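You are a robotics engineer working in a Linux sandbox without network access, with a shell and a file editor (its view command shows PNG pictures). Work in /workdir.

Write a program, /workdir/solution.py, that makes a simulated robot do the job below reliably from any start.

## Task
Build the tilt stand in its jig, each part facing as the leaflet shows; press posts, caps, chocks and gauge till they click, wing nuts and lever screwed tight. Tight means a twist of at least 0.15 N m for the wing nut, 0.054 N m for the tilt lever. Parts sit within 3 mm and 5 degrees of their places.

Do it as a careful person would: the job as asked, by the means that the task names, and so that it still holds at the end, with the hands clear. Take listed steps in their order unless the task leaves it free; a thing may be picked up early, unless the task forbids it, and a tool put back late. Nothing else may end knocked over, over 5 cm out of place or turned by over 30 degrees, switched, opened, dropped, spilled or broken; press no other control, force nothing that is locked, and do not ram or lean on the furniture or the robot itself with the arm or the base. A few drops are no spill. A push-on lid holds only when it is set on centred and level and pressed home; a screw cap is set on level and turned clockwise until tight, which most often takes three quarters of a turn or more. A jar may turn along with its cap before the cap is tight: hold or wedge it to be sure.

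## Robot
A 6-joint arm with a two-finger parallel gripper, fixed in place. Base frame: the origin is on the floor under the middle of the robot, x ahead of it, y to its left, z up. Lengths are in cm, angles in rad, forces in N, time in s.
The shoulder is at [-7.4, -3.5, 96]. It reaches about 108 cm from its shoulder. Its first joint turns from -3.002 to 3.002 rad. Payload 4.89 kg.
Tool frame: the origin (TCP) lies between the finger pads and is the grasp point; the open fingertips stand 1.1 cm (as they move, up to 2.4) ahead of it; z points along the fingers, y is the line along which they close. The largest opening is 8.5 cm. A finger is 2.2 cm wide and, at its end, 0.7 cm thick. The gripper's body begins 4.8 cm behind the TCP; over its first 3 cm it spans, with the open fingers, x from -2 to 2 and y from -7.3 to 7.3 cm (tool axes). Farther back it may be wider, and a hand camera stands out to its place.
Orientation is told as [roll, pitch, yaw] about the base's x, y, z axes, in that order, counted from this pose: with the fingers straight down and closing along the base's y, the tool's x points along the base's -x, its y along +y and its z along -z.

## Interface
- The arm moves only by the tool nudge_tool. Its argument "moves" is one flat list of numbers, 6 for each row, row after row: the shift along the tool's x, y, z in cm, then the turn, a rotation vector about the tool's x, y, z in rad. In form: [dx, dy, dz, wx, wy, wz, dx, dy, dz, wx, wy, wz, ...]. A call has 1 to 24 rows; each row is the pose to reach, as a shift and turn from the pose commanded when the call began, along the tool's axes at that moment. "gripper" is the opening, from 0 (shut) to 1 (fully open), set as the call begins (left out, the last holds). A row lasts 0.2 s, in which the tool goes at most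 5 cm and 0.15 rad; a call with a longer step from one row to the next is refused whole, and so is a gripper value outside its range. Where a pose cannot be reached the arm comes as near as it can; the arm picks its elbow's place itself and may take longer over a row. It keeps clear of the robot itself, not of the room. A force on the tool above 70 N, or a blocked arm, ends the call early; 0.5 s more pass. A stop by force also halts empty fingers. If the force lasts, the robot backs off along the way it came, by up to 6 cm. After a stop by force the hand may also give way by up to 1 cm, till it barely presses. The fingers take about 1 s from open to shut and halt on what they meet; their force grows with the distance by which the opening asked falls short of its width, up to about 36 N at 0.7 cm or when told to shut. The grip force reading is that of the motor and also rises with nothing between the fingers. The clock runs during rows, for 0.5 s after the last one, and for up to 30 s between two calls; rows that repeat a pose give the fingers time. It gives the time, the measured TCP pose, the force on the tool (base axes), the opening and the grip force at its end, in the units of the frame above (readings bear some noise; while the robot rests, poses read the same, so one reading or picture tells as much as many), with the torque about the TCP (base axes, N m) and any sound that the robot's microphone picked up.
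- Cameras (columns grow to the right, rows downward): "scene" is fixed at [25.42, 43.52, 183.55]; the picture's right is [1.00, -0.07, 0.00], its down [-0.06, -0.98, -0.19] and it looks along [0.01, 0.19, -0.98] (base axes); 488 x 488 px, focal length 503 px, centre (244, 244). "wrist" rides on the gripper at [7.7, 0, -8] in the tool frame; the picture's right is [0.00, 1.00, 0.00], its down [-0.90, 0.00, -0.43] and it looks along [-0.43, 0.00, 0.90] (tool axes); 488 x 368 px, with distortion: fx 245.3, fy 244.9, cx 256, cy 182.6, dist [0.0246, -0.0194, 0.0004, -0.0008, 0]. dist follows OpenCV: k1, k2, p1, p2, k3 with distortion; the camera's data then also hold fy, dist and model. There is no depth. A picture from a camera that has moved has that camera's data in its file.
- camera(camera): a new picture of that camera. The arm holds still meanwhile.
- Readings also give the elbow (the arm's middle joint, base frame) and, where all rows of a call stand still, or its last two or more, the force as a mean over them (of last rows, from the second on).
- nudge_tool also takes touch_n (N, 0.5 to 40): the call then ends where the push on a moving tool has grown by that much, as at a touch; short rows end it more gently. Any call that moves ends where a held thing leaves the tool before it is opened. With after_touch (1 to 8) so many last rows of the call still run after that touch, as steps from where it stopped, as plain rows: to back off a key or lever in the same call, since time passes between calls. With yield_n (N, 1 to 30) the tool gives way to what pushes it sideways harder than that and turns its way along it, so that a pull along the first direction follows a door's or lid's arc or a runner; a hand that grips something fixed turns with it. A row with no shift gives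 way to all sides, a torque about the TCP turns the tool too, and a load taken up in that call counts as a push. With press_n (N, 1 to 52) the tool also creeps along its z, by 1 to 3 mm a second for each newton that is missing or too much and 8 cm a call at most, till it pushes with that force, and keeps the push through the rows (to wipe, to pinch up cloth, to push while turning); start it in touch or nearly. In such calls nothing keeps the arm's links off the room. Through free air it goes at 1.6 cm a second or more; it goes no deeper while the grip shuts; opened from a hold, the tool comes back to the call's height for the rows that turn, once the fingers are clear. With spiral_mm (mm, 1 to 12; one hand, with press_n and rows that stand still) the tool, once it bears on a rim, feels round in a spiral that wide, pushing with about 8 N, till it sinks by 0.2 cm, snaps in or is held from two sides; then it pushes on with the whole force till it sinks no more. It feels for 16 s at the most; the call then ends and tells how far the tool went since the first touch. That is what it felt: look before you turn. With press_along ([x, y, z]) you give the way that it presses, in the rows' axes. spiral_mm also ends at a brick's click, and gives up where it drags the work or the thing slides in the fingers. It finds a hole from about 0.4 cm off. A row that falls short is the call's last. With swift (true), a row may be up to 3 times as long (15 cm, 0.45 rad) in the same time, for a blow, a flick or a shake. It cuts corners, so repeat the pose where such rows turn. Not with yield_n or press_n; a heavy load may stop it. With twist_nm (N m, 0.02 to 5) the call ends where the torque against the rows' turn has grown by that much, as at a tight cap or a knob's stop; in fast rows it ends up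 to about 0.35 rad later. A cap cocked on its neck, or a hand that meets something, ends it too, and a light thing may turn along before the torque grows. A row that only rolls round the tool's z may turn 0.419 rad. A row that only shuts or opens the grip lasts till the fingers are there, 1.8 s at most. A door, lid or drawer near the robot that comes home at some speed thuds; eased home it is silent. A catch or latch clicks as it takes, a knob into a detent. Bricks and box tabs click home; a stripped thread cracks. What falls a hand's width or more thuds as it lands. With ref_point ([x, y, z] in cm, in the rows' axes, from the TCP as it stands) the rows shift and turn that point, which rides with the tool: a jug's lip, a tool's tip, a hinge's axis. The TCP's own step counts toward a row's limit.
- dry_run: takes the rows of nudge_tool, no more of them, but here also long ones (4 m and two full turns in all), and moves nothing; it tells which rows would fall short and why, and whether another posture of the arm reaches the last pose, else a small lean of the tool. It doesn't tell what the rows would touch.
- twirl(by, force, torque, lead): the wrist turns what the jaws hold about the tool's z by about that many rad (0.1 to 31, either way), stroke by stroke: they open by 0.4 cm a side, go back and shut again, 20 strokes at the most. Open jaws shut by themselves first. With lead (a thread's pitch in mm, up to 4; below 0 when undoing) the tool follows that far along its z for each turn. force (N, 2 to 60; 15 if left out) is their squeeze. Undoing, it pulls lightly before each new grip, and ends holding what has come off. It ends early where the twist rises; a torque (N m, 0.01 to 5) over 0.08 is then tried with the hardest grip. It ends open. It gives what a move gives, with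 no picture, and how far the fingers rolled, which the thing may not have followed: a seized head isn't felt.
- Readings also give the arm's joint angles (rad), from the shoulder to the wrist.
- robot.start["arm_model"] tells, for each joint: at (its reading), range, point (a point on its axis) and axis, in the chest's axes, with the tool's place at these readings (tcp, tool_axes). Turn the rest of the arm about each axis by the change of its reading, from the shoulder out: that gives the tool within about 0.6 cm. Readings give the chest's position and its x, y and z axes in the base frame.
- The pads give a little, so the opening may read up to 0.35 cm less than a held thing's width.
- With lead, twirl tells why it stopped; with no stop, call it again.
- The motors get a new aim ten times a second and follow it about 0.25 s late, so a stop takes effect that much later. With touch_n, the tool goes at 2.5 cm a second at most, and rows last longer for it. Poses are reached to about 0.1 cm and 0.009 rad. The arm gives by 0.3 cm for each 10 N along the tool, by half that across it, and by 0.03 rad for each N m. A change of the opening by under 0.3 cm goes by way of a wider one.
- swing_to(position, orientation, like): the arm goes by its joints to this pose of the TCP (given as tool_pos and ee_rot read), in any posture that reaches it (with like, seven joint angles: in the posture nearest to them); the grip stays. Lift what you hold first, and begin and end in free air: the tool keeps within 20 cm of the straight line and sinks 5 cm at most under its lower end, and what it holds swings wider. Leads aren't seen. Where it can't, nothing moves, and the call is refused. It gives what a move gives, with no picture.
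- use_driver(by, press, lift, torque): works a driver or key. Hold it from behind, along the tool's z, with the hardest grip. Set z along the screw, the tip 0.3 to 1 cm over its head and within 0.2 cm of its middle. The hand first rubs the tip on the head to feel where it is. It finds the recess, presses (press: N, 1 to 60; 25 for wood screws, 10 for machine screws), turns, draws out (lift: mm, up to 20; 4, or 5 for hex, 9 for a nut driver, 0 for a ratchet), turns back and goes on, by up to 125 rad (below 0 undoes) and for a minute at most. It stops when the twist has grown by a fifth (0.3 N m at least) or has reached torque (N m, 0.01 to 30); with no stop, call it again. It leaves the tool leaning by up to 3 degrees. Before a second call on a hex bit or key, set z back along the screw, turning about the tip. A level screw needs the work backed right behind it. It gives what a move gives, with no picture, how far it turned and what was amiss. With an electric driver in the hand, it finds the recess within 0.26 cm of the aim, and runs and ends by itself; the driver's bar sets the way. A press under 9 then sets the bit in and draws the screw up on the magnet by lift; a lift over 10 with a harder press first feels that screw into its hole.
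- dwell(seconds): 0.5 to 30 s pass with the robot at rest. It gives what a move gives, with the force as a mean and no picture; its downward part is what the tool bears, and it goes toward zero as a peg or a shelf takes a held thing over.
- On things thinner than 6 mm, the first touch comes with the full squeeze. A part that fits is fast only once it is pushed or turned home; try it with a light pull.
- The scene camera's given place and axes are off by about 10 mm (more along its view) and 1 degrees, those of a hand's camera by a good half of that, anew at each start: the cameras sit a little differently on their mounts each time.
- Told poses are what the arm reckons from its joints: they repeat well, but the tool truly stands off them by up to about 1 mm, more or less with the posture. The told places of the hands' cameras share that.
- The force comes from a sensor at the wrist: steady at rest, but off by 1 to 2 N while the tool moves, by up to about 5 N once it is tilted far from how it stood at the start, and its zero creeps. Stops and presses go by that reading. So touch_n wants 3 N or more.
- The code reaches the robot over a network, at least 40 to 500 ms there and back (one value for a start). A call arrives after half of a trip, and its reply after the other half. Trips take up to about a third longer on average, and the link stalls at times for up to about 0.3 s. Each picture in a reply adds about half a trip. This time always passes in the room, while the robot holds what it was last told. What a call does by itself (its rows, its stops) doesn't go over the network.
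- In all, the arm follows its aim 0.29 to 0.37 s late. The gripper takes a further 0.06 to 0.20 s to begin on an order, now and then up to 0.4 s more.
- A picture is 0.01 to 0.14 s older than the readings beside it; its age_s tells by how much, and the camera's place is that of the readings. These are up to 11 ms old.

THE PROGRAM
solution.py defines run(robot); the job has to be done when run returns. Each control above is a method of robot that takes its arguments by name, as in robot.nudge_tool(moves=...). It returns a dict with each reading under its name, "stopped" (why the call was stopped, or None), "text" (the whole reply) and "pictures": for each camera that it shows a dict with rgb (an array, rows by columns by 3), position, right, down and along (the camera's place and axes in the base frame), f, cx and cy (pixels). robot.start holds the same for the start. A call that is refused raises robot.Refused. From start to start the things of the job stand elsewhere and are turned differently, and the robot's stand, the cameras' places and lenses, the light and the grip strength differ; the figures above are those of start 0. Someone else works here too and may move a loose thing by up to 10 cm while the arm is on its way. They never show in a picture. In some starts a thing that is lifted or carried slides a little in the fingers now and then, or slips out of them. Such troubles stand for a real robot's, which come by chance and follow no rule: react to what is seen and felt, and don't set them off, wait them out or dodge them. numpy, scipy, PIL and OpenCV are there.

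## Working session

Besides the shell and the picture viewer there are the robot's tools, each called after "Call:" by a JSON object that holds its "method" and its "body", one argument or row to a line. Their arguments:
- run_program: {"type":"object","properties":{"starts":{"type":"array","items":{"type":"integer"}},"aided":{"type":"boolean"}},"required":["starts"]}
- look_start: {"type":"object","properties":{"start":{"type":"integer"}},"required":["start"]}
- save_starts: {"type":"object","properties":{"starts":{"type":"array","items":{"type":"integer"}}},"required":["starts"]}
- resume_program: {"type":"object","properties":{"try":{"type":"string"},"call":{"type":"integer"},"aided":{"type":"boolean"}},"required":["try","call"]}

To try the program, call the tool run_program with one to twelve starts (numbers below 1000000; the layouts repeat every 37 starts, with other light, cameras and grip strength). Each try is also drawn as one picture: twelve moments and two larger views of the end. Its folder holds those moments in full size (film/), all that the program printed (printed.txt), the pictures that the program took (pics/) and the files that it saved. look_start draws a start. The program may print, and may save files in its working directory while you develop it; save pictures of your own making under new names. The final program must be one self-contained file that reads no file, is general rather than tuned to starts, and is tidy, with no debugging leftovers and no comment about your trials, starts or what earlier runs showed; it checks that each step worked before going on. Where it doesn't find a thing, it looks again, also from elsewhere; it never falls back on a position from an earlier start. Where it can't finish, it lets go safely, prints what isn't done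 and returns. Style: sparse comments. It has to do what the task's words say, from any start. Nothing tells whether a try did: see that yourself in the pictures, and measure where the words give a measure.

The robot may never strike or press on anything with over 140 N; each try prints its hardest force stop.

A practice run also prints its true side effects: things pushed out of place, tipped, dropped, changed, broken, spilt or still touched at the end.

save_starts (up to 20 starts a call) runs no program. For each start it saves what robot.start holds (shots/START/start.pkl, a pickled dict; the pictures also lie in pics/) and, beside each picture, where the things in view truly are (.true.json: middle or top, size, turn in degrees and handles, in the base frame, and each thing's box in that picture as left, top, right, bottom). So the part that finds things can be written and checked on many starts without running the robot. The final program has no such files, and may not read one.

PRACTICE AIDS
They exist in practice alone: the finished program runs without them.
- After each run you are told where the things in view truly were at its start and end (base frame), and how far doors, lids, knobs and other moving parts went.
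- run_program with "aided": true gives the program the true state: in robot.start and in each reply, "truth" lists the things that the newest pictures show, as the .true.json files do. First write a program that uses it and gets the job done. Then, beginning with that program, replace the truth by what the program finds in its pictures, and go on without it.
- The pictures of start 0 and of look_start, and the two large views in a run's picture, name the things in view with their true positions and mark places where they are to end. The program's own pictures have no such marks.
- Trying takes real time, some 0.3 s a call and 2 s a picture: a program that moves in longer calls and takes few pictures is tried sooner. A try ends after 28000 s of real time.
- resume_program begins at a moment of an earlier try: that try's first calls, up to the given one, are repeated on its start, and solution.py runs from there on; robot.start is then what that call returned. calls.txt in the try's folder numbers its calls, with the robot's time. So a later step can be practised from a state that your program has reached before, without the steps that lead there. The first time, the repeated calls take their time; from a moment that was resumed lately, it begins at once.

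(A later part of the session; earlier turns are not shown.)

```bash
cd /workdir && cat src/h_plan.py src/i_eyes.py
```

```text
# ---------------------------------------------------------------- planning

ALONG_X, ALONG_Y, ANY_WAY = [0], [PI / 2], np.arange(6) * PI / 6
# closing directions, middle, width, half length and heights of the faces, and how good a hold they give
GRIPS = {
    'upright': [(ALONG_X, (0, 0), 1.4, 1.4, (1.0, FORK), 0.2), (ALONG_Y, (0, 0), 2.8, 0.7, (1.0, FORK), 0)],
    'washer': [(ANY_WAY, (0, 0), 1.8, 0, (0, 0.3), 0)],
    'nut': [(ALONG_Y, (0, 0), 0.4, 1.2, (1.15, 1.9), 0.5), (ALONG_Y, (0, 0), 1.4, 0, (0, 1.0), 0),
            (ALONG_X, (0, 0), 3.2, 0.2, (1.1, 1.57), 0)] + [(ALONG_Y, (s * 1.2, 0), 0.4, 0.35, (0.9, 1.8), -0.3) for s in SIDES],
    'post': [(ANY_WAY, (0, 0), 1.29, 0, (0, 5.38), 0)],
    'platform': [(ALONG_Y, (0, 4.905), 0.57, 2.2, (DECK, 2.25), 0.5), (ALONG_Y, (0, -7.2), 0.8, 1.3, (DECK, 1.48), 0.3)],
    'cap': [(ALONG_X, (0, 0), 1.38, 1.7, (0, 1.3), 0), (ALONG_Y, (0, 0), 3.58, 0.65, (0, 1.3), 0)],
    'chock': [(ALONG_X, (0, 0), 1.6, 1.7, (0, 1.2), 0), (ALONG_Y, (0, 0), 3.5, 0.8, (0, 1.7), 0)],
    'gauge': [(ALONG_Y, (0, 0), 1.98, 1.8, (0, 2.9), 0), (ALONG_X, (0, 0), 3.78, 0.95, (0, 2.9), 0)],
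    'lever': [(ANY_WAY, (0, 0), 2.22, 0, (4.9, 6.3), 0.3), (ANY_WAY, (0, 0), 0.78, 0, (1.3, 4.4), 0)],
}
RIM = Shape([box(11.6, 8.4, (0, BASE_TOP))], step=1.0)
LINK_RADIUS = 6.0


Grips = collections.namedtuple('Grips', 'pose width lean offset value shallow main')


def grip_value(spread, bite, offset):
    return np.log(spread + 0.05) + 0.5 * min(bite, 0.8) - 2 * max(0, 0.7 - bite) - 0.3 * abs(offset)


@functools.lru_cache(None)
def grips(kind):
    """The ways to hold a part by its faces: tool poses in its frame and the facts about each."""
    poses, facts = [], []
    for row, (ways, middle, width, half, heights, worth) in enumerate(GRIPS[kind]):
        u, h = (a.ravel() for a in np.meshgrid(np.linspace(-half, half, 15), np.linspace(*heights, 25)))
        low = kind in ('washer', 'platform') and np.ptp(heights) < 0.7
        for lean in np.arange(-23, 25) * PI / 24:
            z, x = np.array([0, -np.sin(lean), -np.cos(lean)]), np.array([0, -np.cos(lean), np.sin(lean)])
            along, across = u * z[1] + h * z[2], u * x[1] + h * x[2]
            centre = across.mean()
            for offset in (0, -0.4, 0.4, -0.8, 0.8, -1.3, 1.3):
                beside = abs(across - centre - offset) < 1.0
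                if not beside.any():
                    continue
                first = along[beside].min()
                for bite in np.r_[0.24:1.3:0.13, 1.5:3.0:0.35]:
                    held = beside & (along < first + bite - 0.08)
                    if bite > np.ptp(along) + 0.6:
                        break
                    spread = np.sqrt(min(along[held].var(), 0.3) + 0.5 * across[held].var())
                    value = worth + grip_value(spread, bite, offset) - 1.5 * max(0, abs(across[held].mean() - centre - offset) - 0.4)
                    G = pose(x * (centre + offset) + z * (first + bite - reach_of_tips(width)), np.array([x, cross(z, x), z]).T)
                    for way, flip in itertools.product(ways, HALF_TURNS[:2]):
                        poses.append(pose((*middle, 0), rz(way)) @ G @ pose(R=flip))
                        facts.append((width, abs(lean), abs(offset) + abs(middle[0]), value, low or bite < 0.7, row == 0))
    return Grips(np.array(poses), *np.array(facts).T)


def pinches(part):
    """More ways to hold a part, worked out from how it lies: across its whole width, along any level line."""
    points, poses, facts = apply(part.T, part.shape.hull) - part.centre, [], []
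    x, y, _ = part.T[:3, abs(part.T[2, :3]).argmin()]
    for k, lean in itertools.product(range(20), np.arange(-6, 7) * 0.13):
        R = rz(np.arctan2(y, x) + k * PI / 20) @ rot(EY * lean) @ DOWN
        p = points @ R
        lo, hi = p[:, 1].min(), p[:, 1].max()
        faces = p[p[:, 1] < lo + 0.04, ::2], p[p[:, 1] > hi - 0.04, ::2]
        first, middle = max(face[:, 1].min() for face in faces), np.mean([face[:, 0].mean() for face in faces])
        for offset, bite in itertools.product(np.arange(-4, 5) * 0.3, np.r_[0.17:0.9:0.1, 1.1, 1.4]):
            a, b = (face[(abs(face[:, 0] - middle - offset) < 0.95) & (face[:, 1] < first + bite)] for face in faces)
            if len(a) and len(b):
                skew = norm(np.max([a.min(0) - b.max(0), b.min(0) - a.max(0), (0, 0)], 0)) / (hi - lo)
                spread = min(0.4, np.sqrt(0.25 * (a.var(0) + b.var(0)).sum()))
                edge = max(0.4, *(abs(face[:, 0].mean() - middle - offset) for face in (a, b))) - 0.4
                value = grip_value(spread, bite, offset) - 1.5 * edge - 3 * skew - 12 * abs(lean) * max(0, 0.7 - bite) - (0.5 if k % 10 else 0.2)
                tool = pose(part.centre + R @ (middle + offset, (lo + hi) / 2, first + bite - reach_of_tips(hi - lo)), R)
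                for flip in HALF_TURNS[:2]:
                    poses.append(inv(part.T) @ tool @ pose(R=flip))
                    facts.append((round(hi - lo, 1), PI, abs(offset), value, bite < 0.7, False))
    return Grips(np.array(poses), *np.array(facts).T)


def resemble(tools, T):
    return ((np.linalg.norm(tools[:, :3, 3] - T[:3, 3], axis=1) < 0.6) & (abs(tools[:, :3, 1] @ T[:3, 1]) > 0.97)
            & (tools[:, :3, 2] @ T[:3, 2] > 0.97))


def headroom(tools, widths, floor):
    """For many tool poses at once, how far the corners of the hand stay above the floor."""
    least = np.full(len(tools), -1.0)
    for width in np.unique(widths):
        pick = (widths == width) & (tools[:, 2, 2] < -0.35)
        p = tools[pick, :3, :3] @ hand(width + 0.7).corners.T + tools[pick, :3, 3:]
        least[pick] = (p[:, 2] - floor(p[:, 0], p[:, 1])).min(1)
    return least


def slant(tools):
    return np.arccos(np.clip(-tools[..., 2, 2], -1, 1))


def awkward(tools):
    return 0.4 * slant(tools) ** 2 + 1.5 * np.maximum(0, slant(tools) - 0.95)


def cramped(clearance):
    return np.where(clearance < 0.04, np.inf, 2.0 * np.maximum(0, 0.3 - clearance))


def way_out(tool):
    """The direction nearest to straight up in which open fingers slide off what they held."""
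    return unit(EZ - tool[2, 1] * tool[:3, 1])


def openings_round(shape, G, width):
    """The openings, each with its cost, at which the fingers clear the part that they are to grip."""
    if gap(hand(width + 0.3), G, [(shape, HERE)], 0.1) >= 0:
        for extra, cost in ((1.2, 0), (0.7, 0.35), (2.2, 0.05)):
            if gap(hand(width + extra), G, [(shape, HERE)], 0.3) > 0.2:
                yield width + extra, cost


class Hold:
    """A way to hold a part, and the pose that it is to be brought to."""

    def __init__(self, part, G, width, opening, shallow=False):
        self.part, self.G, self.width, self.opening, self.shallow = part, G, width, opening, shallow
        self.goal, self.release, self.value = None, opening, 0.0


class Planner:
    def __init__(self, kin, bench):
        self.kin, self.bench = kin, bench

    def room(self, tool, opening, others, least=3.0):
        """How far hand and arm stay from the others at that pose; negative if the arm cannot get there."""
        if not self.kin.reaches(tool, 0.7):
            return -1.0
        links = self.kin.links(tool)
        least = min([least] + [shape.depth(apply(inv(T), links)).min() - LINK_RADIUS for shape, T in others if shape.radius > 9])
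        return gap(hand(opening), tool, others, least) if least > 0 else least

    def jaw_room(self, shape, T, G, width, others):
        """The cost of having the fingers round a part at pose T, and the opening with which they pass it."""
        tool = T @ G
        best = (np.inf, None)
        shut = self.room(tool, width, others, 0.3)
        steps = [shifted(tool, way_out(tool) * d) for d in (0, 1, 2, 3.5)]
        if shut < 0.04 or not self.kin.reaches(steps[-1], 0.3):
            return best
        for opening, cost in openings_round(shape, G, width):
            if cost + cramped(shut) < best[0] and all(gap(hand(opening), U, [(shape, T)], 0.3) > 0.2 for U in steps[1:]):
                cost += cramped(min([shut] + [gap(hand(opening), U, others, 0.3) for U in steps[::2]]))
                if cost < best[0]:
                    best = (cost, opening)
        return best

    def best_hold(self, part, g, hopes, finish, tries=250):
        """Goes through the grips in the order of their promise; finish gives the cost and goal for setting down."""
        tools, others = part.T @ g.pose, self.bench.things(part)
        best, top, queue = None, -np.inf, hopes.copy()
        while tries and queue.max() > top + 0.05:
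            i = queue.argmax()
            queue[i] = -np.inf
            if not self.kin.reaches(tools[i], 0.7) or not any(openings_round(part.shape, g.pose[i], g.width[i])):
                continue
            tries -= 1
            cost, opening = self.jaw_room(part.shape, part.T, g.pose[i], g.width[i], others)
            if hopes[i] - cost > top:
                hold = Hold(part, g.pose[i], g.width[i], opening, g.shallow[i])
                cost += finish(hold)
                if hopes[i] - cost > top:
                    best, top = hold, hopes[i] - cost
                    hold.value = top
            if cost == np.inf:
                queue -= 0.15 * resemble(tools, tools[i])
        return best

    def promise(self, part, g):
        tools = part.T @ g.pose
        failed = sum(resemble(tools, T) for T in part.failed_grips)
        return np.where(headroom(tools, g.width, ground) > 0, g.value - awkward(tools) - 0.7 * failed, -np.inf)

    def seat_cost(self, hold, goals):
        """Picks the goal, among those that look alike, at which the hand has most room."""
        others, best = self.bench.things(hold.part), np.inf
        for goal in sorted(goals, key=lambda T: abs(self.kin.roll(T @ hold.G))):
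            cost, opening = self.jaw_room(hold.part.shape, goal, hold.G, hold.width, others)
            if cost < best:
                best, hold.goal, hold.release = cost, goal, opening
            if best < 0.1:
                break
        return best

    def for_fitting(self, part, goals, most_lean):
        """A hold with which the part can go straight to one of the goals; with no lean, one that can screw it on."""
        g = grips(part.kind)
        allowed = (g.lean <= most_lean + 0.01) & ((g.offset == 0) & (g.main > 0) | (most_lean > 0))
        hopes = np.where(allowed, self.promise(part, g) - (0.8 + 2 * g.shallow) * g.lean - 0.5 * g.offset, -np.inf)
        return self.best_hold(part, g, hopes, lambda hold: self.seat_cost(hold, goals))

    def free_spots(self, part, near):
        """Places on the board with room round them, the best first."""
        others = self.bench.things(part)[2:] + [(RIM, HERE)]
        spots = np.stack(np.meshgrid(np.arange(-30, 31, 2.0), np.arange(-10, 15.1, 2), [0.4]), -1).reshape(-1, 3)
        free = np.min([shape.depth(apply(inv(T), spots + EZ * z)) for shape, T in others for z in (0, 1.6)], 0)
        far = np.linalg.norm((spots - self.kin.origin)[:, :2], axis=1)
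        cost = 1.5 * np.maximum(0, 6 - free) + 0.02 * np.linalg.norm(spots - near, axis=1) + 0.3 * np.maximum(0, far - 80)
        return spots[[i for i in np.argsort(cost) if free[i] > 2][:12]] * (1, 1, 0)

    def spot_cost(self, hold, stance, spots):
        """Picks where and how turned the part is set down in that stance."""
        shape = hold.part.shape
        others = self.bench.things(hold.part)[2:] + [(RIM, HERE)]
        flat = [(BOARD, HERE), (TABLE_TOP, HERE)]
        for spot in spots:
            goals = [pose(spot, rz(yaw)) @ stance for yaw in np.arange(16) * PI / 8]
            for goal in sorted(goals, key=lambda T: self.strain(T @ hold.G))[:8]:
                if gap(shape, goal, others) > 1.2 and self.room(goal @ hold.G, hold.width + 2, others) > 0.6:
                    cost, hold.release = self.jaw_room(shape, goal, hold.G, hold.width, flat)
                    hold.goal = goal
                    if self.room(goal @ hold.G, hold.width, flat, 0.1) > 0:
                        return cost
        return np.inf

    def strain(self, tool):
        """How awkward a pose is for the arm."""
        q, spare = self.kin.solve(tool)
        knuckle = self.kin.links(tool)[2, 2]
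        return 0.1 * abs(q[5]) + 0.5 * abs(q[4] - PI / 2) + 0.2 * max(0, 5 - spare) + 0.15 * max(0, 14 - knuckle)

    def for_setting_down(self, part, g, hopes, turn):
        """A hold with which the part can be set down on a free spot, turned about level axes as given."""
        stance = pose(-turn @ part.shape.centre * (1, 1, 0) - EZ * (part.shape.corners @ turn[2]).min(), turn)
        tools = stance @ g.pose
        clear = headroom(tools, g.width, lambda x, y: 0)
        hopes = np.where((clear > 0) & (abs(tools[:, 2, 1]) < 0.3), hopes - awkward(tools), -np.inf)
        spots = self.free_spots(part, part.centre)
        return self.best_hold(part, g, hopes, lambda hold: self.spot_cost(hold, stance, spots), 150)

    def for_righting(self, part):
        """A hold that brings the part to a free spot, nearer to upright if that can be done.

        A squat part may be let go aslant, and drops onto its foot.
        """
        tilt, squat = tilt_of(part.T), part.kind in ('nut', 'cap', 'chock')
        leans = [(0.22, 0.4), (0.42, 0.9), (0.56, 1.5)] * squat + [(PI / 2, 2)] * (tilt > 1.9)
        stances = [(np.eye(3), 0)] + [(rot(axis * lean), cost) for lean, cost in leans for axis in (EX, -EX, EY, -EY)]
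        if tilt > 0.2:
            stances.append((part.T[:3, :3], 2.5 + 2 * part.moves + 5 * self.at_ease(part)))
        g = grips(part.kind)
        if squat or part.kind == 'gauge':
            g = Grips(*map(np.concatenate, zip(g, pinches(part))))
        hopes = self.promise(part, g)
        g, hopes, best = Grips(*(a[hopes > -np.inf] for a in g)), hopes[hopes > -np.inf], None
        for turn, cost in stances:
            if len(hopes) and (best is None or hopes.max() - cost > best.value):
                hold = self.for_setting_down(part, g, hopes - cost, turn)
                if hold and (best is None or hold.value > best.value):
                    best = hold
        return best

    def at_ease(self, part):
        """Whether the part lies about as well as it would on a free spot."""
        return (norm((part.centre - self.kin.origin)[:2]) < 82 and ground(*part.centre[:2]) == 0
                and gap(part.shape, part.T, self.bench.things(part)[3:] + [(RIM, HERE)]) > 2)

    def viewpoint(self, target, distance, yaw, tilt, opening=8.5):
        """A free pose from which the wrist camera faces the target, looking towards yaw, as near as can be."""
        outward = cross(unit((target - self.kin.origin) * (1, 1, 0)), EZ)
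        options = itertools.product(np.arange(0, 0.9, 0.07), (0, -0.3, 0.3, -0.6, 0.6), (0, 3, 7))
        for lean, turn, back in sorted(options, key=lambda o: o[0] + 0.5 * abs(o[1]) + 0.05 * o[2]):
            R = rot(outward * lean) @ rz(yaw + turn) @ rot(EX * tilt) @ rz(PI / 2) @ DOWN
            tool = pose(target - R @ (CAMERA_AT + CAMERA_AXIS * (distance + back)), R)
            if self.kin.reaches(tool, 1.5, 0.15) and self.room(tool, opening, self.bench.things()) > 1.5:
                return tool
        return None

    def raised(self, tool, height):
        """The pose lifted to that height, and drawn in as far as the arm's reach demands."""
        tool = shifted(tool, EZ * max(0, height - tool[2, 3]))
        inward = unit((self.kin.origin - tool[:3, 3]) * (1, 1, 0))
        return shifted(tool, inward * 1.3 * max(0, 0.8 - self.kin.solve(tool)[1]))

    def clearance(self, tool, openings, hold=None):
        """How far the hand, at any of the openings, and its load stay from everything else."""
        others, least = self.bench.things(), 1.5
        for opening in openings:
            least = gap(hand(opening), tool, others, least)
        return gap(hold.part.shape, tool @ inv(hold.G), others, least) if hold else least

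    def route(self, start, goal, openings, hold=None):
        """Waypoints from start to goal that keep hand and load clear, as low as that allows."""
        need = np.clip(min(self.clearance(U, openings, hold) for U in (start, goal)) - 0.05, 0.6, 1.4)
        for height in [-np.inf] + list(min(start[2, 3], goal[2, 3]) + np.arange(2, 24, 2.5)):
            ends = self.raised(start, height), self.raised(goal, height)
            if all(self.clearance(U, openings, hold) >= (need if height < 0 else 1.4) for U in self.kin.path(*ends, 1.2, 0.15)):
                break
        return [U for U, end in zip(ends, (start, goal)) if norm((U - end)[:3, 3]) > 0.3] + [goal]


# ---------------------------------------------------------------- looking

class Stuck(Exception):
    """A step that cannot be done."""


# where the camera looks on the bench: x, y, distance, the way it faces and its tilt
STATIONS = ([(x, 3, 28, 1.4, -0.15) for x in (32, 10, -12, -36)] + [(x, y, 28, 0, 0) for x, y in ((-34, 4), (-14, -4), (10, 8), (34, 0))]
            + [(x, 3, 28, -1.7, -0.15) for x in (36, 14, -8, -30)])


class Eyes:
    """Moves the hand about and keeps the bench up to date from its camera."""

    def __init__(self, robot):
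        self.arm = Arm(robot)
        self.lens, self.bench = Lens(), Bench()
        self.plan = Planner(self.arm.kin, self.bench)
        self.hold = self.board_height = None

    def go(self, goal, opening=None):
        """Travels through free air; tells whether it got there."""
        arm, plan = self.arm, self.plan
        step = 1.5 if self.hold and self.hold.part.kind == 'platform' else 4.0
        for _ in range(3):
            arm.aim = start = arm.T
            end = arm.opening if opening is None else opening
            openings = np.linspace(arm.opening, end, int(abs(end - arm.opening) / 2 + 1.9))
            while len(openings) > 1 and start[2, 3] < 25 and plan.clearance(start, openings) < 0.6:
                start = plan.raised(start, start[2, 3] + 1.5)
            if start is not arm.aim:
                arm.move(start, hold=1)
            if arm.move(*plan.route(start, goal, openings, self.hold), step=step, fast=not self.hold, hold=1, jaw=opening):
                return True
            if self.hold and not self.holding():
                return False
            arm.move(plan.raised(arm.T, arm.T[2, 3] + 3))
        return False

    def holding(self):
        return self.arm.opening > max(self.hold.width - 0.45, 0.2)

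    def snap(self):
        view = self.arm.view()
        if self.hold:
            view.load = [(self.hold.part.shape.solids, view.tool @ inv(self.hold.G))]
        self.lens.place(view)
        view.hide_hand()
        return view

    def look(self, target, aims):
        """Pictures of the target from those of the (distance, yaw, tilt) that the arm can get to."""
        tools = [self.plan.viewpoint(np.asarray(target, float), *aim) for aim in aims]
        tools = sorted((T for T in tools if T is not None), key=self.arm.kin.roll, reverse=bool(self.arm.kin.roll(self.arm.T) > 0))
        return [self.snap() for tool in tools if self.go(tool, 8.5)]

    def tour(self, stations):
        return [view for x, y, *aim in stations for view in self.look((x, y, 0), [aim])]

    def find_jig(self):
        """Finds the board in the scene, then measures it and the wrist camera against each other."""
        for part in self.bench.loose():
            part.T = None
        for _ in range(3):
            scene = self.arm.view('scene')
            _, rough = spot_board([scene], [scene.eye + scene.T[:3, 2] * d for d in range(80, 141, 4)], np.arange(90) * PI / 45, 36)
            self.arm.reframe(rough)
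            self.lens = Lens()
            views = self.tour([(0, 1, 42, 0, -0.25)] + STATIONS)
            for view in views:
                view.hide_hand(20)
            _, rough = spot_board(views, [EZ * z for z in np.arange(-8, 8.1, 0.7)], np.arange(-0.1, 0.11, 0.02), 7)
            jig, share = self.lens.calibrate(views, rough)
            if share > 0.35:
                self.adopt(jig, views)
                self.bench.find_leaflet(views)
                self.bench.search(views)
                self.board_height = self.board_height or self.arm.frame[2, 3] + self.sound_base()
                self.adopt(pose(EZ * (self.board_height - self.arm.frame[2, 3])), views)
                self.adopt(self.lens.calibrate(views, HERE, height_known=True)[0], views)
                return
        raise Stuck('the jig is not found')

    def adopt(self, jig, views):
        jig = level(jig)
        self.arm.reframe(jig)
        self.lens.offset = self.lens.offset @ jig[:3, :3]
        for view, slack in zip(views, self.lens.slacks):
            view.told, view.tool = inv(jig) @ view.told, inv(jig) @ view.tool
            self.lens.place(view, slack)
            view.hide_hand()

    def sound_base(self):
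        """By how much the base stands higher than the pictures make out, felt with the fingertips."""
        arm = self.arm
        for x, y in ((0, 0), (-3, 2), (3, 2)):
            tool = arm.kin.with_roll(np.array([x, y, BASE_TOP + reach_of_tips(0)]), -EZ, 0)
            if self.plan.room(shifted(tool, EZ), 0, self.bench.things()) > 0.9 and self.go(shifted(tool, EZ * 0.8), 0):
                arm.move(shifted(tool, -EZ * 0.5), step=0.1, touch_n=3)
                say('sound', arm.T[2, 3] - tool[2, 3], arm.force) #dbg
                arm.press(5, 4)
                rise = arm.T[2, 3] - tool[2, 3]
                say('sound', rise, arm.force) #dbg
                arm.move(shifted(tool, EZ * 2))
                if abs(rise) < 0.4:
                    return rise
        return 0.0

    def circle(self, centre, radius=2.0, along=None, phase=0.0):
        """Close pictures of a place from three sides: evenly spread, or along a direction and square to it."""
        outward = centre - self.arm.kin.origin
        x, y, _ = outward if along is None else along * np.sign(along @ outward)
        spread, tilt = (2.1, 0.05) if along is None else (PI / 2, 0.22)
        return self.look(centre, [(16.5 + radius, np.arctan2(y, x) - PI / 2 + phase + turn, tilt) for turn in (-spread, 0, spread)])

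    def inspect(self, part):
        """Measures a loose part from close by, from more sides if in doubt; tells whether it is there."""
        kind, shape, others = part.kind, part.shape, self.bench.things(part)
        longest = [axis for axis in part.T[:3, np.argsort(shape.lo - shape.hi)].T if abs(axis[2]) < 0.8][0]
        along = longest if kind in ('cap', 'gauge') or kind == 'post' and abs(part.T[2, 2]) < 0.8 else None
        views = self.circle(part.centre, shape.radius, along, 0.3 * np.sin(2.0 * part.setbacks))
        for again in (False, True):
            views += self.circle(part.centre, shape.radius, phase=0.8) if again else []
            best = polish(kind, refine(shape, part.T, views, others, reaches=(5, 3)), views, others)
            if best[1] < 0.72 and len(views) > 1:
                best = max(best, locate(kind, part.centre, views, others), key=lambda r: r[0])
            there = best[1] > 0.52 and best[0] > 15
            part.T, lead = facing(kind, best[2], views, others) if there else (None, 0)
            say('inspect', kind, round(best[0]), round(best[1], 2), lead, *((part.centre, tilt_of(part.T)) if there else ())) #dbg
            if not there or lead > 2.5 and best[1] > 0.6:
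                break
        if there:
            x, y, z = apply(part.T, shape.corners).T
            part.T = shifted(laid_true(kind, part.T) if kind in ROUND else part.T, EZ * np.clip((np.minimum(ground(x, y), 0) - z).max(), 0, 0.1))
        self.bench.review(views, part)
        return there

    def hunt(self, kind):
        """Looks for the missing parts of a kind: at doubtful spots, all over the bench, and again from other places."""
        bench = self.bench
        for stations in ([], STATIONS, [(x + 8 * np.sign(x), y + 5 * side, 24, yaw, tilt) for side in SIDES for x, y, _, yaw, tilt in STATIONS]):
            if bench.lacks(kind): say('HUNT', kind, len(stations), len(bench.suspects), level=0) #dbg
            if stations and bench.lacks(kind):
                bench.review(self.tour(stations))
            for _ in range(4):
                if bench.lacks(kind) and bench.suspects:
                    bench.suspects.sort(key=lambda s: s[0])
                    bench.review(self.circle(bench.suspects.pop()[1] + EZ))
        if not bench.loose(kind):
            raise Stuck(f'no {kind} is found')
```

```bash
cd /workdir && cat src/j_hands.py src/k_job.py
```

```text
# ---------------------------------------------------------------- handling

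ABOVE = 3.5


class Hands(Eyes):
    """Picks parts up and sets them down."""

    def pick(self, hold, lift=2.5):
        """Takes hold of a part, after a last look at it from above; tells whether it is in the hand."""
        arm, part = self.arm, hold.part
        away = way_out(part.T @ hold.G)
        if not self.go(shifted(part.T @ hold.G, away * ABOVE), hold.opening):
            return False
        view, others = self.snap(), self.bench.things(part)
        T = refine(part.shape, part.T, [view], others, [0.08, 0.08, 0.025, 0.004, 0.004, 0.02], (3, 2, 1.5))
        found, due = evidence(part.shape, T, [view], others)
        say('last look', untwist(inv(part.T) @ T), round(found), round(due)) #dbg
        if due > 12 and found < 0.4 * due:
            return False
        part.T = T
        tool = T @ hold.G
        arm.settle(shifted(tool, away * (ABOVE - 0.5)), 0.08)
        if arm.move(tool, step=0.5, hold=1, touch_n=5):
            arm.settle(tool, 0.05)
        if np.hypot(*untwist(inv(tool) @ arm.T)[[0, 2]]) < 0.2:
            if hold.shallow and (part.kind == 'platform' or gap(fingers(hold.width), shifted(tool, -EZ * 0.25), others) < 0):
                arm.grip(hold.width + 0.6)
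                arm.move(shifted(tool, -EZ * 0.5), step=0.08, touch_n=3)
                arm.press(3, 2)
            x, _, z, _, pitch, _ = untwist(inv(tool) @ arm.T)
            self.close_on(hold)
            say('grip', part.kind, hold.width, arm.opening, x, z, arm.force) #dbg
            if max(0.2, hold.width - 0.4) < arm.opening < hold.width + 0.2:
                hold.G = hold.G @ twist([x, 0, z, 0, pitch, 0])
                self.hold, part.held = hold, True
                if self.lift(lift) or not self.holding():
                    return self.still_held()
                self.hold, part.held = None, False
            arm.grip(hold.opening)
        say('pick failed', untwist(inv(tool) @ arm.T), arm.force, level=0) #dbg
        part.failed_grips.append(tool)
        self.withdraw(part)
        return False

    def close_on(self, hold):
        if hold.width > 0.8:
            self.arm.grip(hold.width - 0.2)
        self.arm.grip(0)

    def lift(self, height):
        """Lifts the held part; stops if it is caught on something."""
        return self.arm.move(shifted(self.arm.T, EZ * height), step=0.5, touch_n=15)

    def withdraw(self, part):
        """Draws the open fingers off a part until they are above it."""
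        arm = self.arm
        away = way_out(arm.T)
        overlap = apply(part.T, part.shape.corners)[:, 2].max() - apply(arm.T, hand(arm.opening).corners)[:, 2].min()
        goal = shifted(arm.T, away * max(2.0, (overlap + 2) / away[2]))
        arm.aim = arm.T
        arm.move(goal, step=1.2, hold=1)
        arm.settle(goal, 0.4)

    def let_go(self):
        arm, hold = self.arm, self.hold
        hold.part.T = arm.T @ inv(hold.G)
        self.hold, hold.part.held = None, False
        arm.grip(hold.release)
        self.withdraw(hold.part)

    def still_held(self):
        """Whether the part is in the fingers; if it has slipped out, it is looked for below."""
        if self.holding():
            return True
        arm, hold = self.arm, self.hold
        arm.wait(1.0)
        say('LOST', hold.part.kind, arm.opening, arm.T[:3, 3], level=0) #dbg
        if arm.opening > 0.2:
            hold.width = arm.opening
            self.put_back()
            return False
        below = apply(arm.T @ inv(hold.G), hold.part.shape.centre)
        self.hold, hold.part.held, hold.part.T = None, False, None
        arm.move(self.plan.raised(arm.T, max(14, arm.T[2, 3] + 5)))
        self.bench.review(self.circle(self.bench.surface(below) + EZ, 7))
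        return False

    def carry(self, tool):
        there = self.go(tool)
        if not self.still_held():
            return False
        if not there:
            raise Stuck('the way is blocked')
        return True

    def feel(self, view):
        """Measures in a picture how the part sits in the fingers."""
        hold = self.hold
        shape, tool = hold.part.shape, view.tool
        T = tool @ inv(hold.G)
        view.free[:] = True
        others = in_reach(shape, T, self.bench.things()) + [(fingers(view.opening), tool)]
        axes = np.c_[cross(tool[:3, 1], way_out(tool)), tool[:3, 1], way_out(tool)]
        pads = apply(hold.G, EZ * (reach_of_tips(hold.width) - 0.5))
        sigma = [0.04, 0.05, 0.08, 0.03 if hold.part.kind == 'platform' else 0.006, 0.02 if shape.radius > 2.8 else 0.006, 0.006]

        def fit(drop, swing):
            start = about(T, pads, np.r_[-drop * axes[:, 2], swing * axes[:, 1]])
            U = refine(shape, start, [view], others, sigma, (4, 3, 2, 1.5), axes, pivot=pads)
            found, due = evidence(shape, U, [view], others)
            return found - 0.3 * due - 50 * abs(swing), found / due, U, due

        best = fit(0, 0)
        if best[1] < 0.6:
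            # one picture hardly tells depth, so a slide counts only where it explains much more
            slid = max(itertools.starmap(fit, itertools.product((0, 0.2, 0.45, 0.7, 1.0), (0, -0.1, 0.1, -0.2, 0.2))), key=lambda r: r[0])
            if slid[0] > best[0] + 8 + 0.06 * best[3]:
                best = slid
        say('feel', round(best[0]), round(best[1], 2), untwist(inv(T) @ best[2])) #dbg
        if best[1] > 0.4:
            hold.G = inv(best[2]) @ tool
        view.load = [(shape.solids, tool @ inv(hold.G))]
        view.hide_hand()
        return best[1] > 0.4

    def set_down(self):
        """Sets the held part down at its goal, by touch."""
        arm, hold = self.arm, self.hold
        if not self.carry(shifted(hold.goal @ hold.G, EZ * 1.8)):
            return
        self.feel(self.snap())
        tool = hold.goal @ hold.G
        if not arm.kin.reaches(tool, 0.3):
            tool = shifted(arm.T, -EZ * 1.8)
        arm.settle(shifted(tool, EZ * 1.0), 0.1)
        arm.move(shifted(arm.aim, -EZ * 2.0), step=0.15, touch_n=3)
        say('set down', (arm.T - tool)[2, 3], arm.force) #dbg
        if self.still_held():
            self.let_go()

    def put_back(self):
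        """Sets the held part down where it came from, or on a free spot if that was a peg."""
        hold, part = self.hold, self.hold.part
        hold.goal, hold.release = part.T, max(hold.opening, hold.width + 0.7)
        if part.kind in HOMES:
            low = min(0, apply(hold.G, hand(hold.width).corners)[:, 2].min() - 0.1)
            self.plan.spot_cost(hold, pose(-EZ * low), self.plan.free_spots(part, part.centre))
        self.set_down()


# ---------------------------------------------------------------- the job

class Slot:
    """Where a part belongs on its host. Coming down, it first meets the host entry above that place."""

    def __init__(self, name, kind, at, entry, joint, host=None):
        self.name, self.kind, self.at, self.entry, self.joint, self.host = name, kind, pose(at), entry, joint, host
        self.part = None

    @property
    def turns(self):
        count = 12 if self.kind in ROUND + ('nut',) else 2 if self.kind in ('cap', 'chock') else 1
        return [pose(R=rz(2 * PI * k / count)) for k in range(count)]


def leaflet():
    """The slots in the order of the leaflet's steps."""
    sides = (('left', -1), ('right', 1))
    uprights = [Slot(f'{side} upright', 'upright', (s * BEARING_X, 0, SOLE), 2.04, 'set') for side, s in sides]
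    platform = Slot('platform', 'platform', (0, 0, AXLE), 1.1, 'set')
    return [*uprights,
            *(Slot(f'{side} washer', 'washer', (s * BEARING_X, STUD_Y, SOLE + FOOT), 1.28, 'drop') for side, s in sides),
            *(Slot(f'{side} wing nut', 'nut', (s * BEARING_X, STUD_Y, SOLE + FOOT + 0.3), 0.98, 'screw') for side, s in sides),
            *(Slot(f'{side} post', 'post', (s * POST_AT[0], POST_AT[1], BASE_TOP), 0.97, 'snap') for side, s in sides),
            platform,
            *(Slot(f'{side} cap', 'cap', (0, 0, FORK), 0.6, 'snap', host) for (side, _), host in zip(sides, uprights)),
            *(Slot(f'{side} chock', 'chock', (s * 5.29, -2, DECK), 0.65, 'snap', platform) for side, s in sides),
            Slot('gauge', 'gauge', (0, -7.2, DECK), 0.68, 'snap', platform),
            Slot('lever', 'lever', (10.7, 0, 0.62), 1.1, 'screw', platform)]


# how far the hand may lean from the vertical as it fits a part
MOST_LEAN = dict(upright=0.3, washer=0.14, nut=0, post=0.3, platform=0.8, cap=0.4, chock=0.4, gauge=0.4, lever=0)
# the twist that the task asks for and the one aimed at, in N m, and the turn by which it is approached
TIGHT = {'nut': (0.15, 0.4, 0.08), 'lever': (0.054, 0.135, 0.045)}
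PITCH, ROLL = 0.1, 2.95
# a washer is let go this far above its seat, where the fingertips still clear the foot
DROP = 0.55


class Shifted(Exception):
    """The stand is not where it was."""


class Job(Hands):
    def __init__(self, robot):
        super().__init__(robot)
        self.slots = leaflet()

    def host(self, slot):
        return (slot.host.part.shape, slot.host.part.T) if slot.host else (BASE, self.bench.base)

    def seat(self, slot):
        return self.host(slot)[1] @ slot.at

    def on_stud(self, part, slot):
        """Whether a nut or lever stands on its stud already. Its thread may have caught, so it is not lifted."""
        x, y, z = (part.T - self.seat(slot))[:3, 3]
        return slot.joint == 'screw' and np.hypot(x, y) < 0.35 and z < slot.entry - 0.1 and tilt_of(part.T) < 0.2

    def set_aside(self, part):
        part.setbacks += 1
        hold = self.plan.for_righting(part)
        if hold and self.pick(hold):
            self.set_down()

    def make_room(self, slot):
        """Clears parts of other kinds off the base and the platform."""
        for part in self.bench.loose():
            while part.kind != slot.kind and part.setbacks < 3 and self.bench.in_the_way(part) and self.inspect(part):
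                self.set_aside(part)

    def free(self, part):
        """Moves the nearest loose part away from one that the hand cannot get at."""
        apart = {p: gap(part.shape, part.T, [(p.shape, p.T)], 6) + p.setbacks for p in self.bench.loose()
                 if p is not part and p.kind not in ('platform', *HOMES)}
        nearest = min(apart, key=apart.get, default=None)
        if nearest and apart[nearest] < 6 and self.inspect(nearest):
            self.set_aside(nearest)

    def choose_hold(self, part, slot):
        """The best hold on the part, and whether it goes straight to the slot or to a free spot first."""
        goals = [shifted(self.seat(slot), EZ * DROP * (slot.joint == 'drop')) @ turn for turn in slot.turns]
        direct = self.plan.for_fitting(part, goals, MOST_LEAN[slot.kind])
        if self.on_stud(part, slot) or direct and (direct.value > -1.2 - part.moves or part.kind in ('washer', 'platform')):
            return direct, True
        detour = self.plan.for_righting(part)
        if direct and (detour is None or direct.value > detour.value - 0.8):
            return direct, True
        return detour, False

    def fetch(self, slot):
        """Gets a part for the slot into the hand, setting it upright first if need be; one that lies in its place stays there."""
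        bench, seat = self.bench, self.seat(slot)[:3, 3]
        for attempt in range(12):
            if attempt == 0 or not bench.loose(slot.kind):
                self.hunt(slot.kind)
            part = min(bench.loose(slot.kind), key=lambda p: tilt_of(p.T) + p.setbacks + 0.01 * norm(p.centre - seat) - 10 * bench.in_the_way(p))
            if not self.inspect(part):
                continue
            if slot.joint in ('set', 'drop') and alike(part.kind, part.T, self.seat(slot), 0.2, 0.05):
                say('IN PLACE', part.kind, level=0) #dbg
                return part
            if self.on_stud(part, slot):
                part.T = level(part.T)
            hold, direct = self.choose_hold(part, slot)
            if hold: say('plan', direct, hold.width, hold.opening, hold.release, 'value', hold.value, 'slant', slant(part.T @ hold.G), slant(hold.goal @ hold.G), 'G', hold.G[:3, 3], 'to', hold.goal[:3, 3], tilt_of(hold.goal)) #dbg
            if hold is None:
                say('NO PLAN', part.kind, part.centre, level=0) #dbg
                part.setbacks += 1
                self.free(part)
            elif not self.pick(hold, 0 if self.on_stud(part, slot) else 2.5):
                part.setbacks += 1
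            elif direct:
                return part
            else:
                part.moves += 1
                self.set_down()
        raise Stuck(f'no hold on a {slot.kind}')

    def line_up(self, slot):
        """The pose at which the held part is home, from one picture of it and its host."""
        view, (shape, T) = self.snap(), self.host(slot)
        self.feel(view)
        others = [thing for thing in self.bench.things() if thing[0] is not shape or thing[1] is not T]
        seen = refine(shape, T, [view], others, [0.1, 0.1, 0.03, 0.001, 0.001, 0.005], (4, 3, 2, 1.5))
        found, due = evidence(shape, seen, [view], others)
        say('host', untwist(inv(T) @ seen), round(found), round(due)) #dbg
        if due > 60 and found < 0.35 * due:
            raise Shifted
        return seen @ inv(T) @ self.hold.goal

    def height(self, goal):
        return (self.arm.T @ inv(self.hold.G) - goal)[2, 3]

    def insert(self, slot):
        """Brings the held part onto its pins; tells whether it went on."""
        arm, hold = self.arm, self.hold
        entry = slot.entry - DROP * (slot.joint == 'drop')
        if slot.joint == 'screw':
            hold.goal = hold.goal @ pose(R=rz(arm.kin.roll(hold.goal @ hold.G) + ROLL))
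        if not self.carry(shifted(hold.goal @ hold.G, EZ * (entry + 1.0))):
            return False
        # the platform's collars leave little play, and it would twist in the fingers if it felt its way
        for attempt, aside in enumerate((0.03, 0.1, -0.04, 0.03, 0.17, -0.11) if slot.kind == 'platform' else (0, 0, 0, 0)):
            goal, clicks = self.line_up(slot), arm.clicks
            tool = shifted(goal @ hold.G, EX * aside)
            if self.plan.room(shifted(tool, EZ * 0.2), hold.width, self.bench.things(), 0.1) < 0 or slot.joint == 'screw' and slant(tool) > 0.07:
                say('no room', slant(tool), level=0) #dbg
                return False
            arm.settle(shifted(tool, EZ * (entry + 0.3)))
            if self.holding():
                arm.move(shifted(arm.aim, -EZ * (entry + 0.3 + 0.4 * (slot.joint != 'drop'))), step=0.12, touch_n=4)
            say('down', attempt, self.height(goal), entry, arm.force, (arm.T - tool)[:2, 3]) #dbg
            if not self.still_held():
                return False
            if attempt > 1 and self.height(goal) > entry - 0.25 and slot.kind != 'platform':
                arm.press(10, spiral_mm=2)
                say('spiral', self.height(goal), arm.force, (arm.T - tool)[:2, 3]) #dbg
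            if slot.joint == 'snap':
                home = self.snap_in(slot, goal, clicks)
            elif slot.joint == 'screw':
                home = self.height(goal) < entry - 0.2 and self.screw_on(slot, goal)
            else:
                home = self.height(goal) < 0.25
            if home or not self.hold:
                return home
            # if it stands on the pins higher than it should, it hangs that much lower in the fingers
            hold.G = shifted(hold.G, EZ * max(0, self.height(goal) - entry))
            self.lift(entry + 0.6 - self.height(goal))
            if not self.still_held():
                return False
        return False

    def snap_in(self, slot, goal, clicks):
        arm = self.arm
        for force in (12, 20, 28):
            if arm.clicks > clicks or force > 12 and self.height(goal) > slot.entry - 0.35:
                break
            arm.press(force)
            say('press', force, self.height(goal), arm.force, arm.clicks - clicks) #dbg
        return arm.clicks > clicks or self.holding() and self.height(goal) < 0.15 and self.feel(self.snap()) and self.height(goal) < 0.15

    def turned(self, start, angle, step=0.3, feed=0.0):
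        return [start @ pose(EZ * feed * a / (2 * PI), rz(a)) for a in np.linspace(0, angle, int(np.ceil(abs(angle) / step)) + 1)[1:]]

    def regrip(self, back):
        """Opens, turns the hand back and shuts it again; gives the torque that is read with nothing held."""
        arm = self.arm
        lift, opening = (1.2, 2.4) if self.hold.part.kind == 'nut' else (0, self.hold.width + 0.8)
        up = arm.aim @ pose(-EZ * lift)
        rolls = self.turned(up, -back, 0.41)
        arm.rows([arm.aim, up] + rolls + [rolls[-1] @ pose(EZ * lift)] * 2, jaw=opening)
        idle = arm.torque[2]
        arm.grip(0)
        return idle

    def screw_on(self, slot, goal):
        """Starts the thread under a light push, runs the part down stroke by stroke and tightens it in small steps."""
        arm, kin = self.arm, self.arm.kin
        least, aim, step = TIGHT[slot.kind]
        idle = [arm.torque[2]]
        free = arm.rows(self.turned(arm.aim, ROLL - kin.roll(arm.aim)), press_n=4, twist_nm=0.2)
        if not self.still_held():
            return False
        if not free and self.height(goal) > 0.3:
            say('cocked', arm.torque, level=0) #dbg
            arm.rows(self.turned(arm.aim, -ROLL - kin.roll(arm.aim)))
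            return False
        say('started', self.height(goal), arm.force, arm.torque) #dbg
        for stroke in range(14):
            if kin.roll(arm.aim) > ROLL - 0.3:
                idle.append(self.regrip(2 * ROLL))
            if not self.still_held():
                return False
            free = arm.rows(self.turned(arm.aim, ROLL - kin.roll(arm.aim), feed=PITCH * (self.height(goal) > -0.25)), twist_nm=0.75 * least + 0.005)
            say('stroke', stroke, arm.stopped, kin.roll(arm.T), self.height(goal), arm.opening, arm.force, arm.torque) #dbg
            twists = []
            while not free:
                if kin.roll(arm.aim) > ROLL - 0.1:
                    idle.append(self.regrip(PI))
                rolls = self.turned(arm.aim, step, 0.03)
                arm.rows(rolls + rolls[-1:])
                twists.append(arm.torque[2] - np.median(idle))
                if twists[-1] > aim or len(twists) > 15 and sorted(twists)[-3] > 1.4 * least:
                    say('tight', np.array(twists), np.array(idle)) #dbg
                    return True
                free = len(twists) > 6 and max(twists[-6:]) < 0.7 * least or len(twists) > 24
            if twists: say('not tight', np.array(twists), np.array(idle), level=0) #dbg
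            if stroke == 8 and self.feel(self.snap()) and self.height(goal) > slot.entry - 0.5:
                return False
        self.let_go()
        raise Stuck(f'the {slot.name} does not come tight')

    def sits(self, slot, part):
        """Looks whether the part sits in its place, if need be from several sides."""
        part.T = T = pose(self.seat(slot)[:3, 3], rz(yaw_of(part.T)))
        others, views = self.bench.things(part), [self.snap()]
        for least in (0.55, 0.47):
            views += self.circle(part.centre, part.shape.radius) if least < 0.5 else []
            seen = refine(part.shape, T, views, others, [0.08, 0.08, 0.1, 0.005, 0.005, 0.02])
            found, due = evidence(part.shape, seen, views, others)
            say('SITS', slot.name, untwist(inv(T) @ seen), round(found), round(due)) #dbg
            if found > least * due and due > 20 and norm((seen - T)[:3, 3]) < 0.28:
                part.T = seen
                return True
        say('DOES NOT SIT', slot.name, level=0) #dbg
        return False

    def put_on(self, slot, part):
        """One try at fitting the held part; tells whether it is in its place with the hand off it."""
        clicks = self.arm.clicks
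        try:
            home = self.screw_on(slot, self.hold.goal) if self.on_stud(part, slot) else self.insert(slot)
        except Shifted:
            say('SHIFTED', level=0) #dbg
            self.put_back()
            self.find_jig()
            return False
        if home:
            self.let_go()
            # what has clicked or come tight is fast, and pulling at it would lift the stand
            return self.sits(slot, part) or slot.joint == 'screw' or slot.joint == 'snap' and self.arm.clicks > clicks
        if self.hold:
            say('PUT BACK', slot.name, level=0) #dbg
            self.put_back()
            self.bench.review(self.circle(self.seat(slot)[:3, 3], 7))
        return False

    def fit(self, slot):
        self.bench.site = slot.kind, self.seat(slot)[:3, 3]
        for _ in range(10):
            self.make_room(slot)
            part = self.fetch(slot)
            if not part.held or self.put_on(slot, part):
                slot.part, part.fitted = part, True
                return
            part.setbacks += 1
        raise Stuck(f'the {slot.name} does not go on')

    def audit(self):
        """The names of the parts that pictures from all round do not show in their places."""
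        views, amiss = self.circle(EZ * 5, 10), []
        for slot in self.slots:
            part, others = slot.part, self.bench.things(slot.part)
            found, due = evidence(part.shape, refine(part.shape, part.T, views, others, FREE / 12, (3, 2, 1.5)), views, others)
            say('audit', slot.name, round(found), round(due)) #dbg
            amiss += [slot.name] * bool(due > 30 and found < 0.3 * due)
        return amiss

    def clear_off(self):
        try:
            if self.hold:
                self.put_back()
        except Stuck:
            self.arm.move(shifted(self.arm.T, -EZ * self.arm.T[2, 3]), step=0.3, touch_n=3)
            self.let_go()
        self.arm.move(self.plan.raised(self.arm.T, 28))

    def run(self):
        try:
            self.find_jig()
            for slot in self.slots:
                self.fit(slot)
            amiss = self.audit()
            print('Not seen in place at the end: ' + ', '.join(amiss) if amiss else 'The tilt stand is built.')
        except Exception as reason:
            say(__import__('traceback').format_exc()) #dbg
            print(f'Stopped: {reason}. Not done:', ', '.join(slot.name for slot in self.slots if slot.part is None))
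        self.clear_off()


def run(robot):
    Job(robot).run()
```

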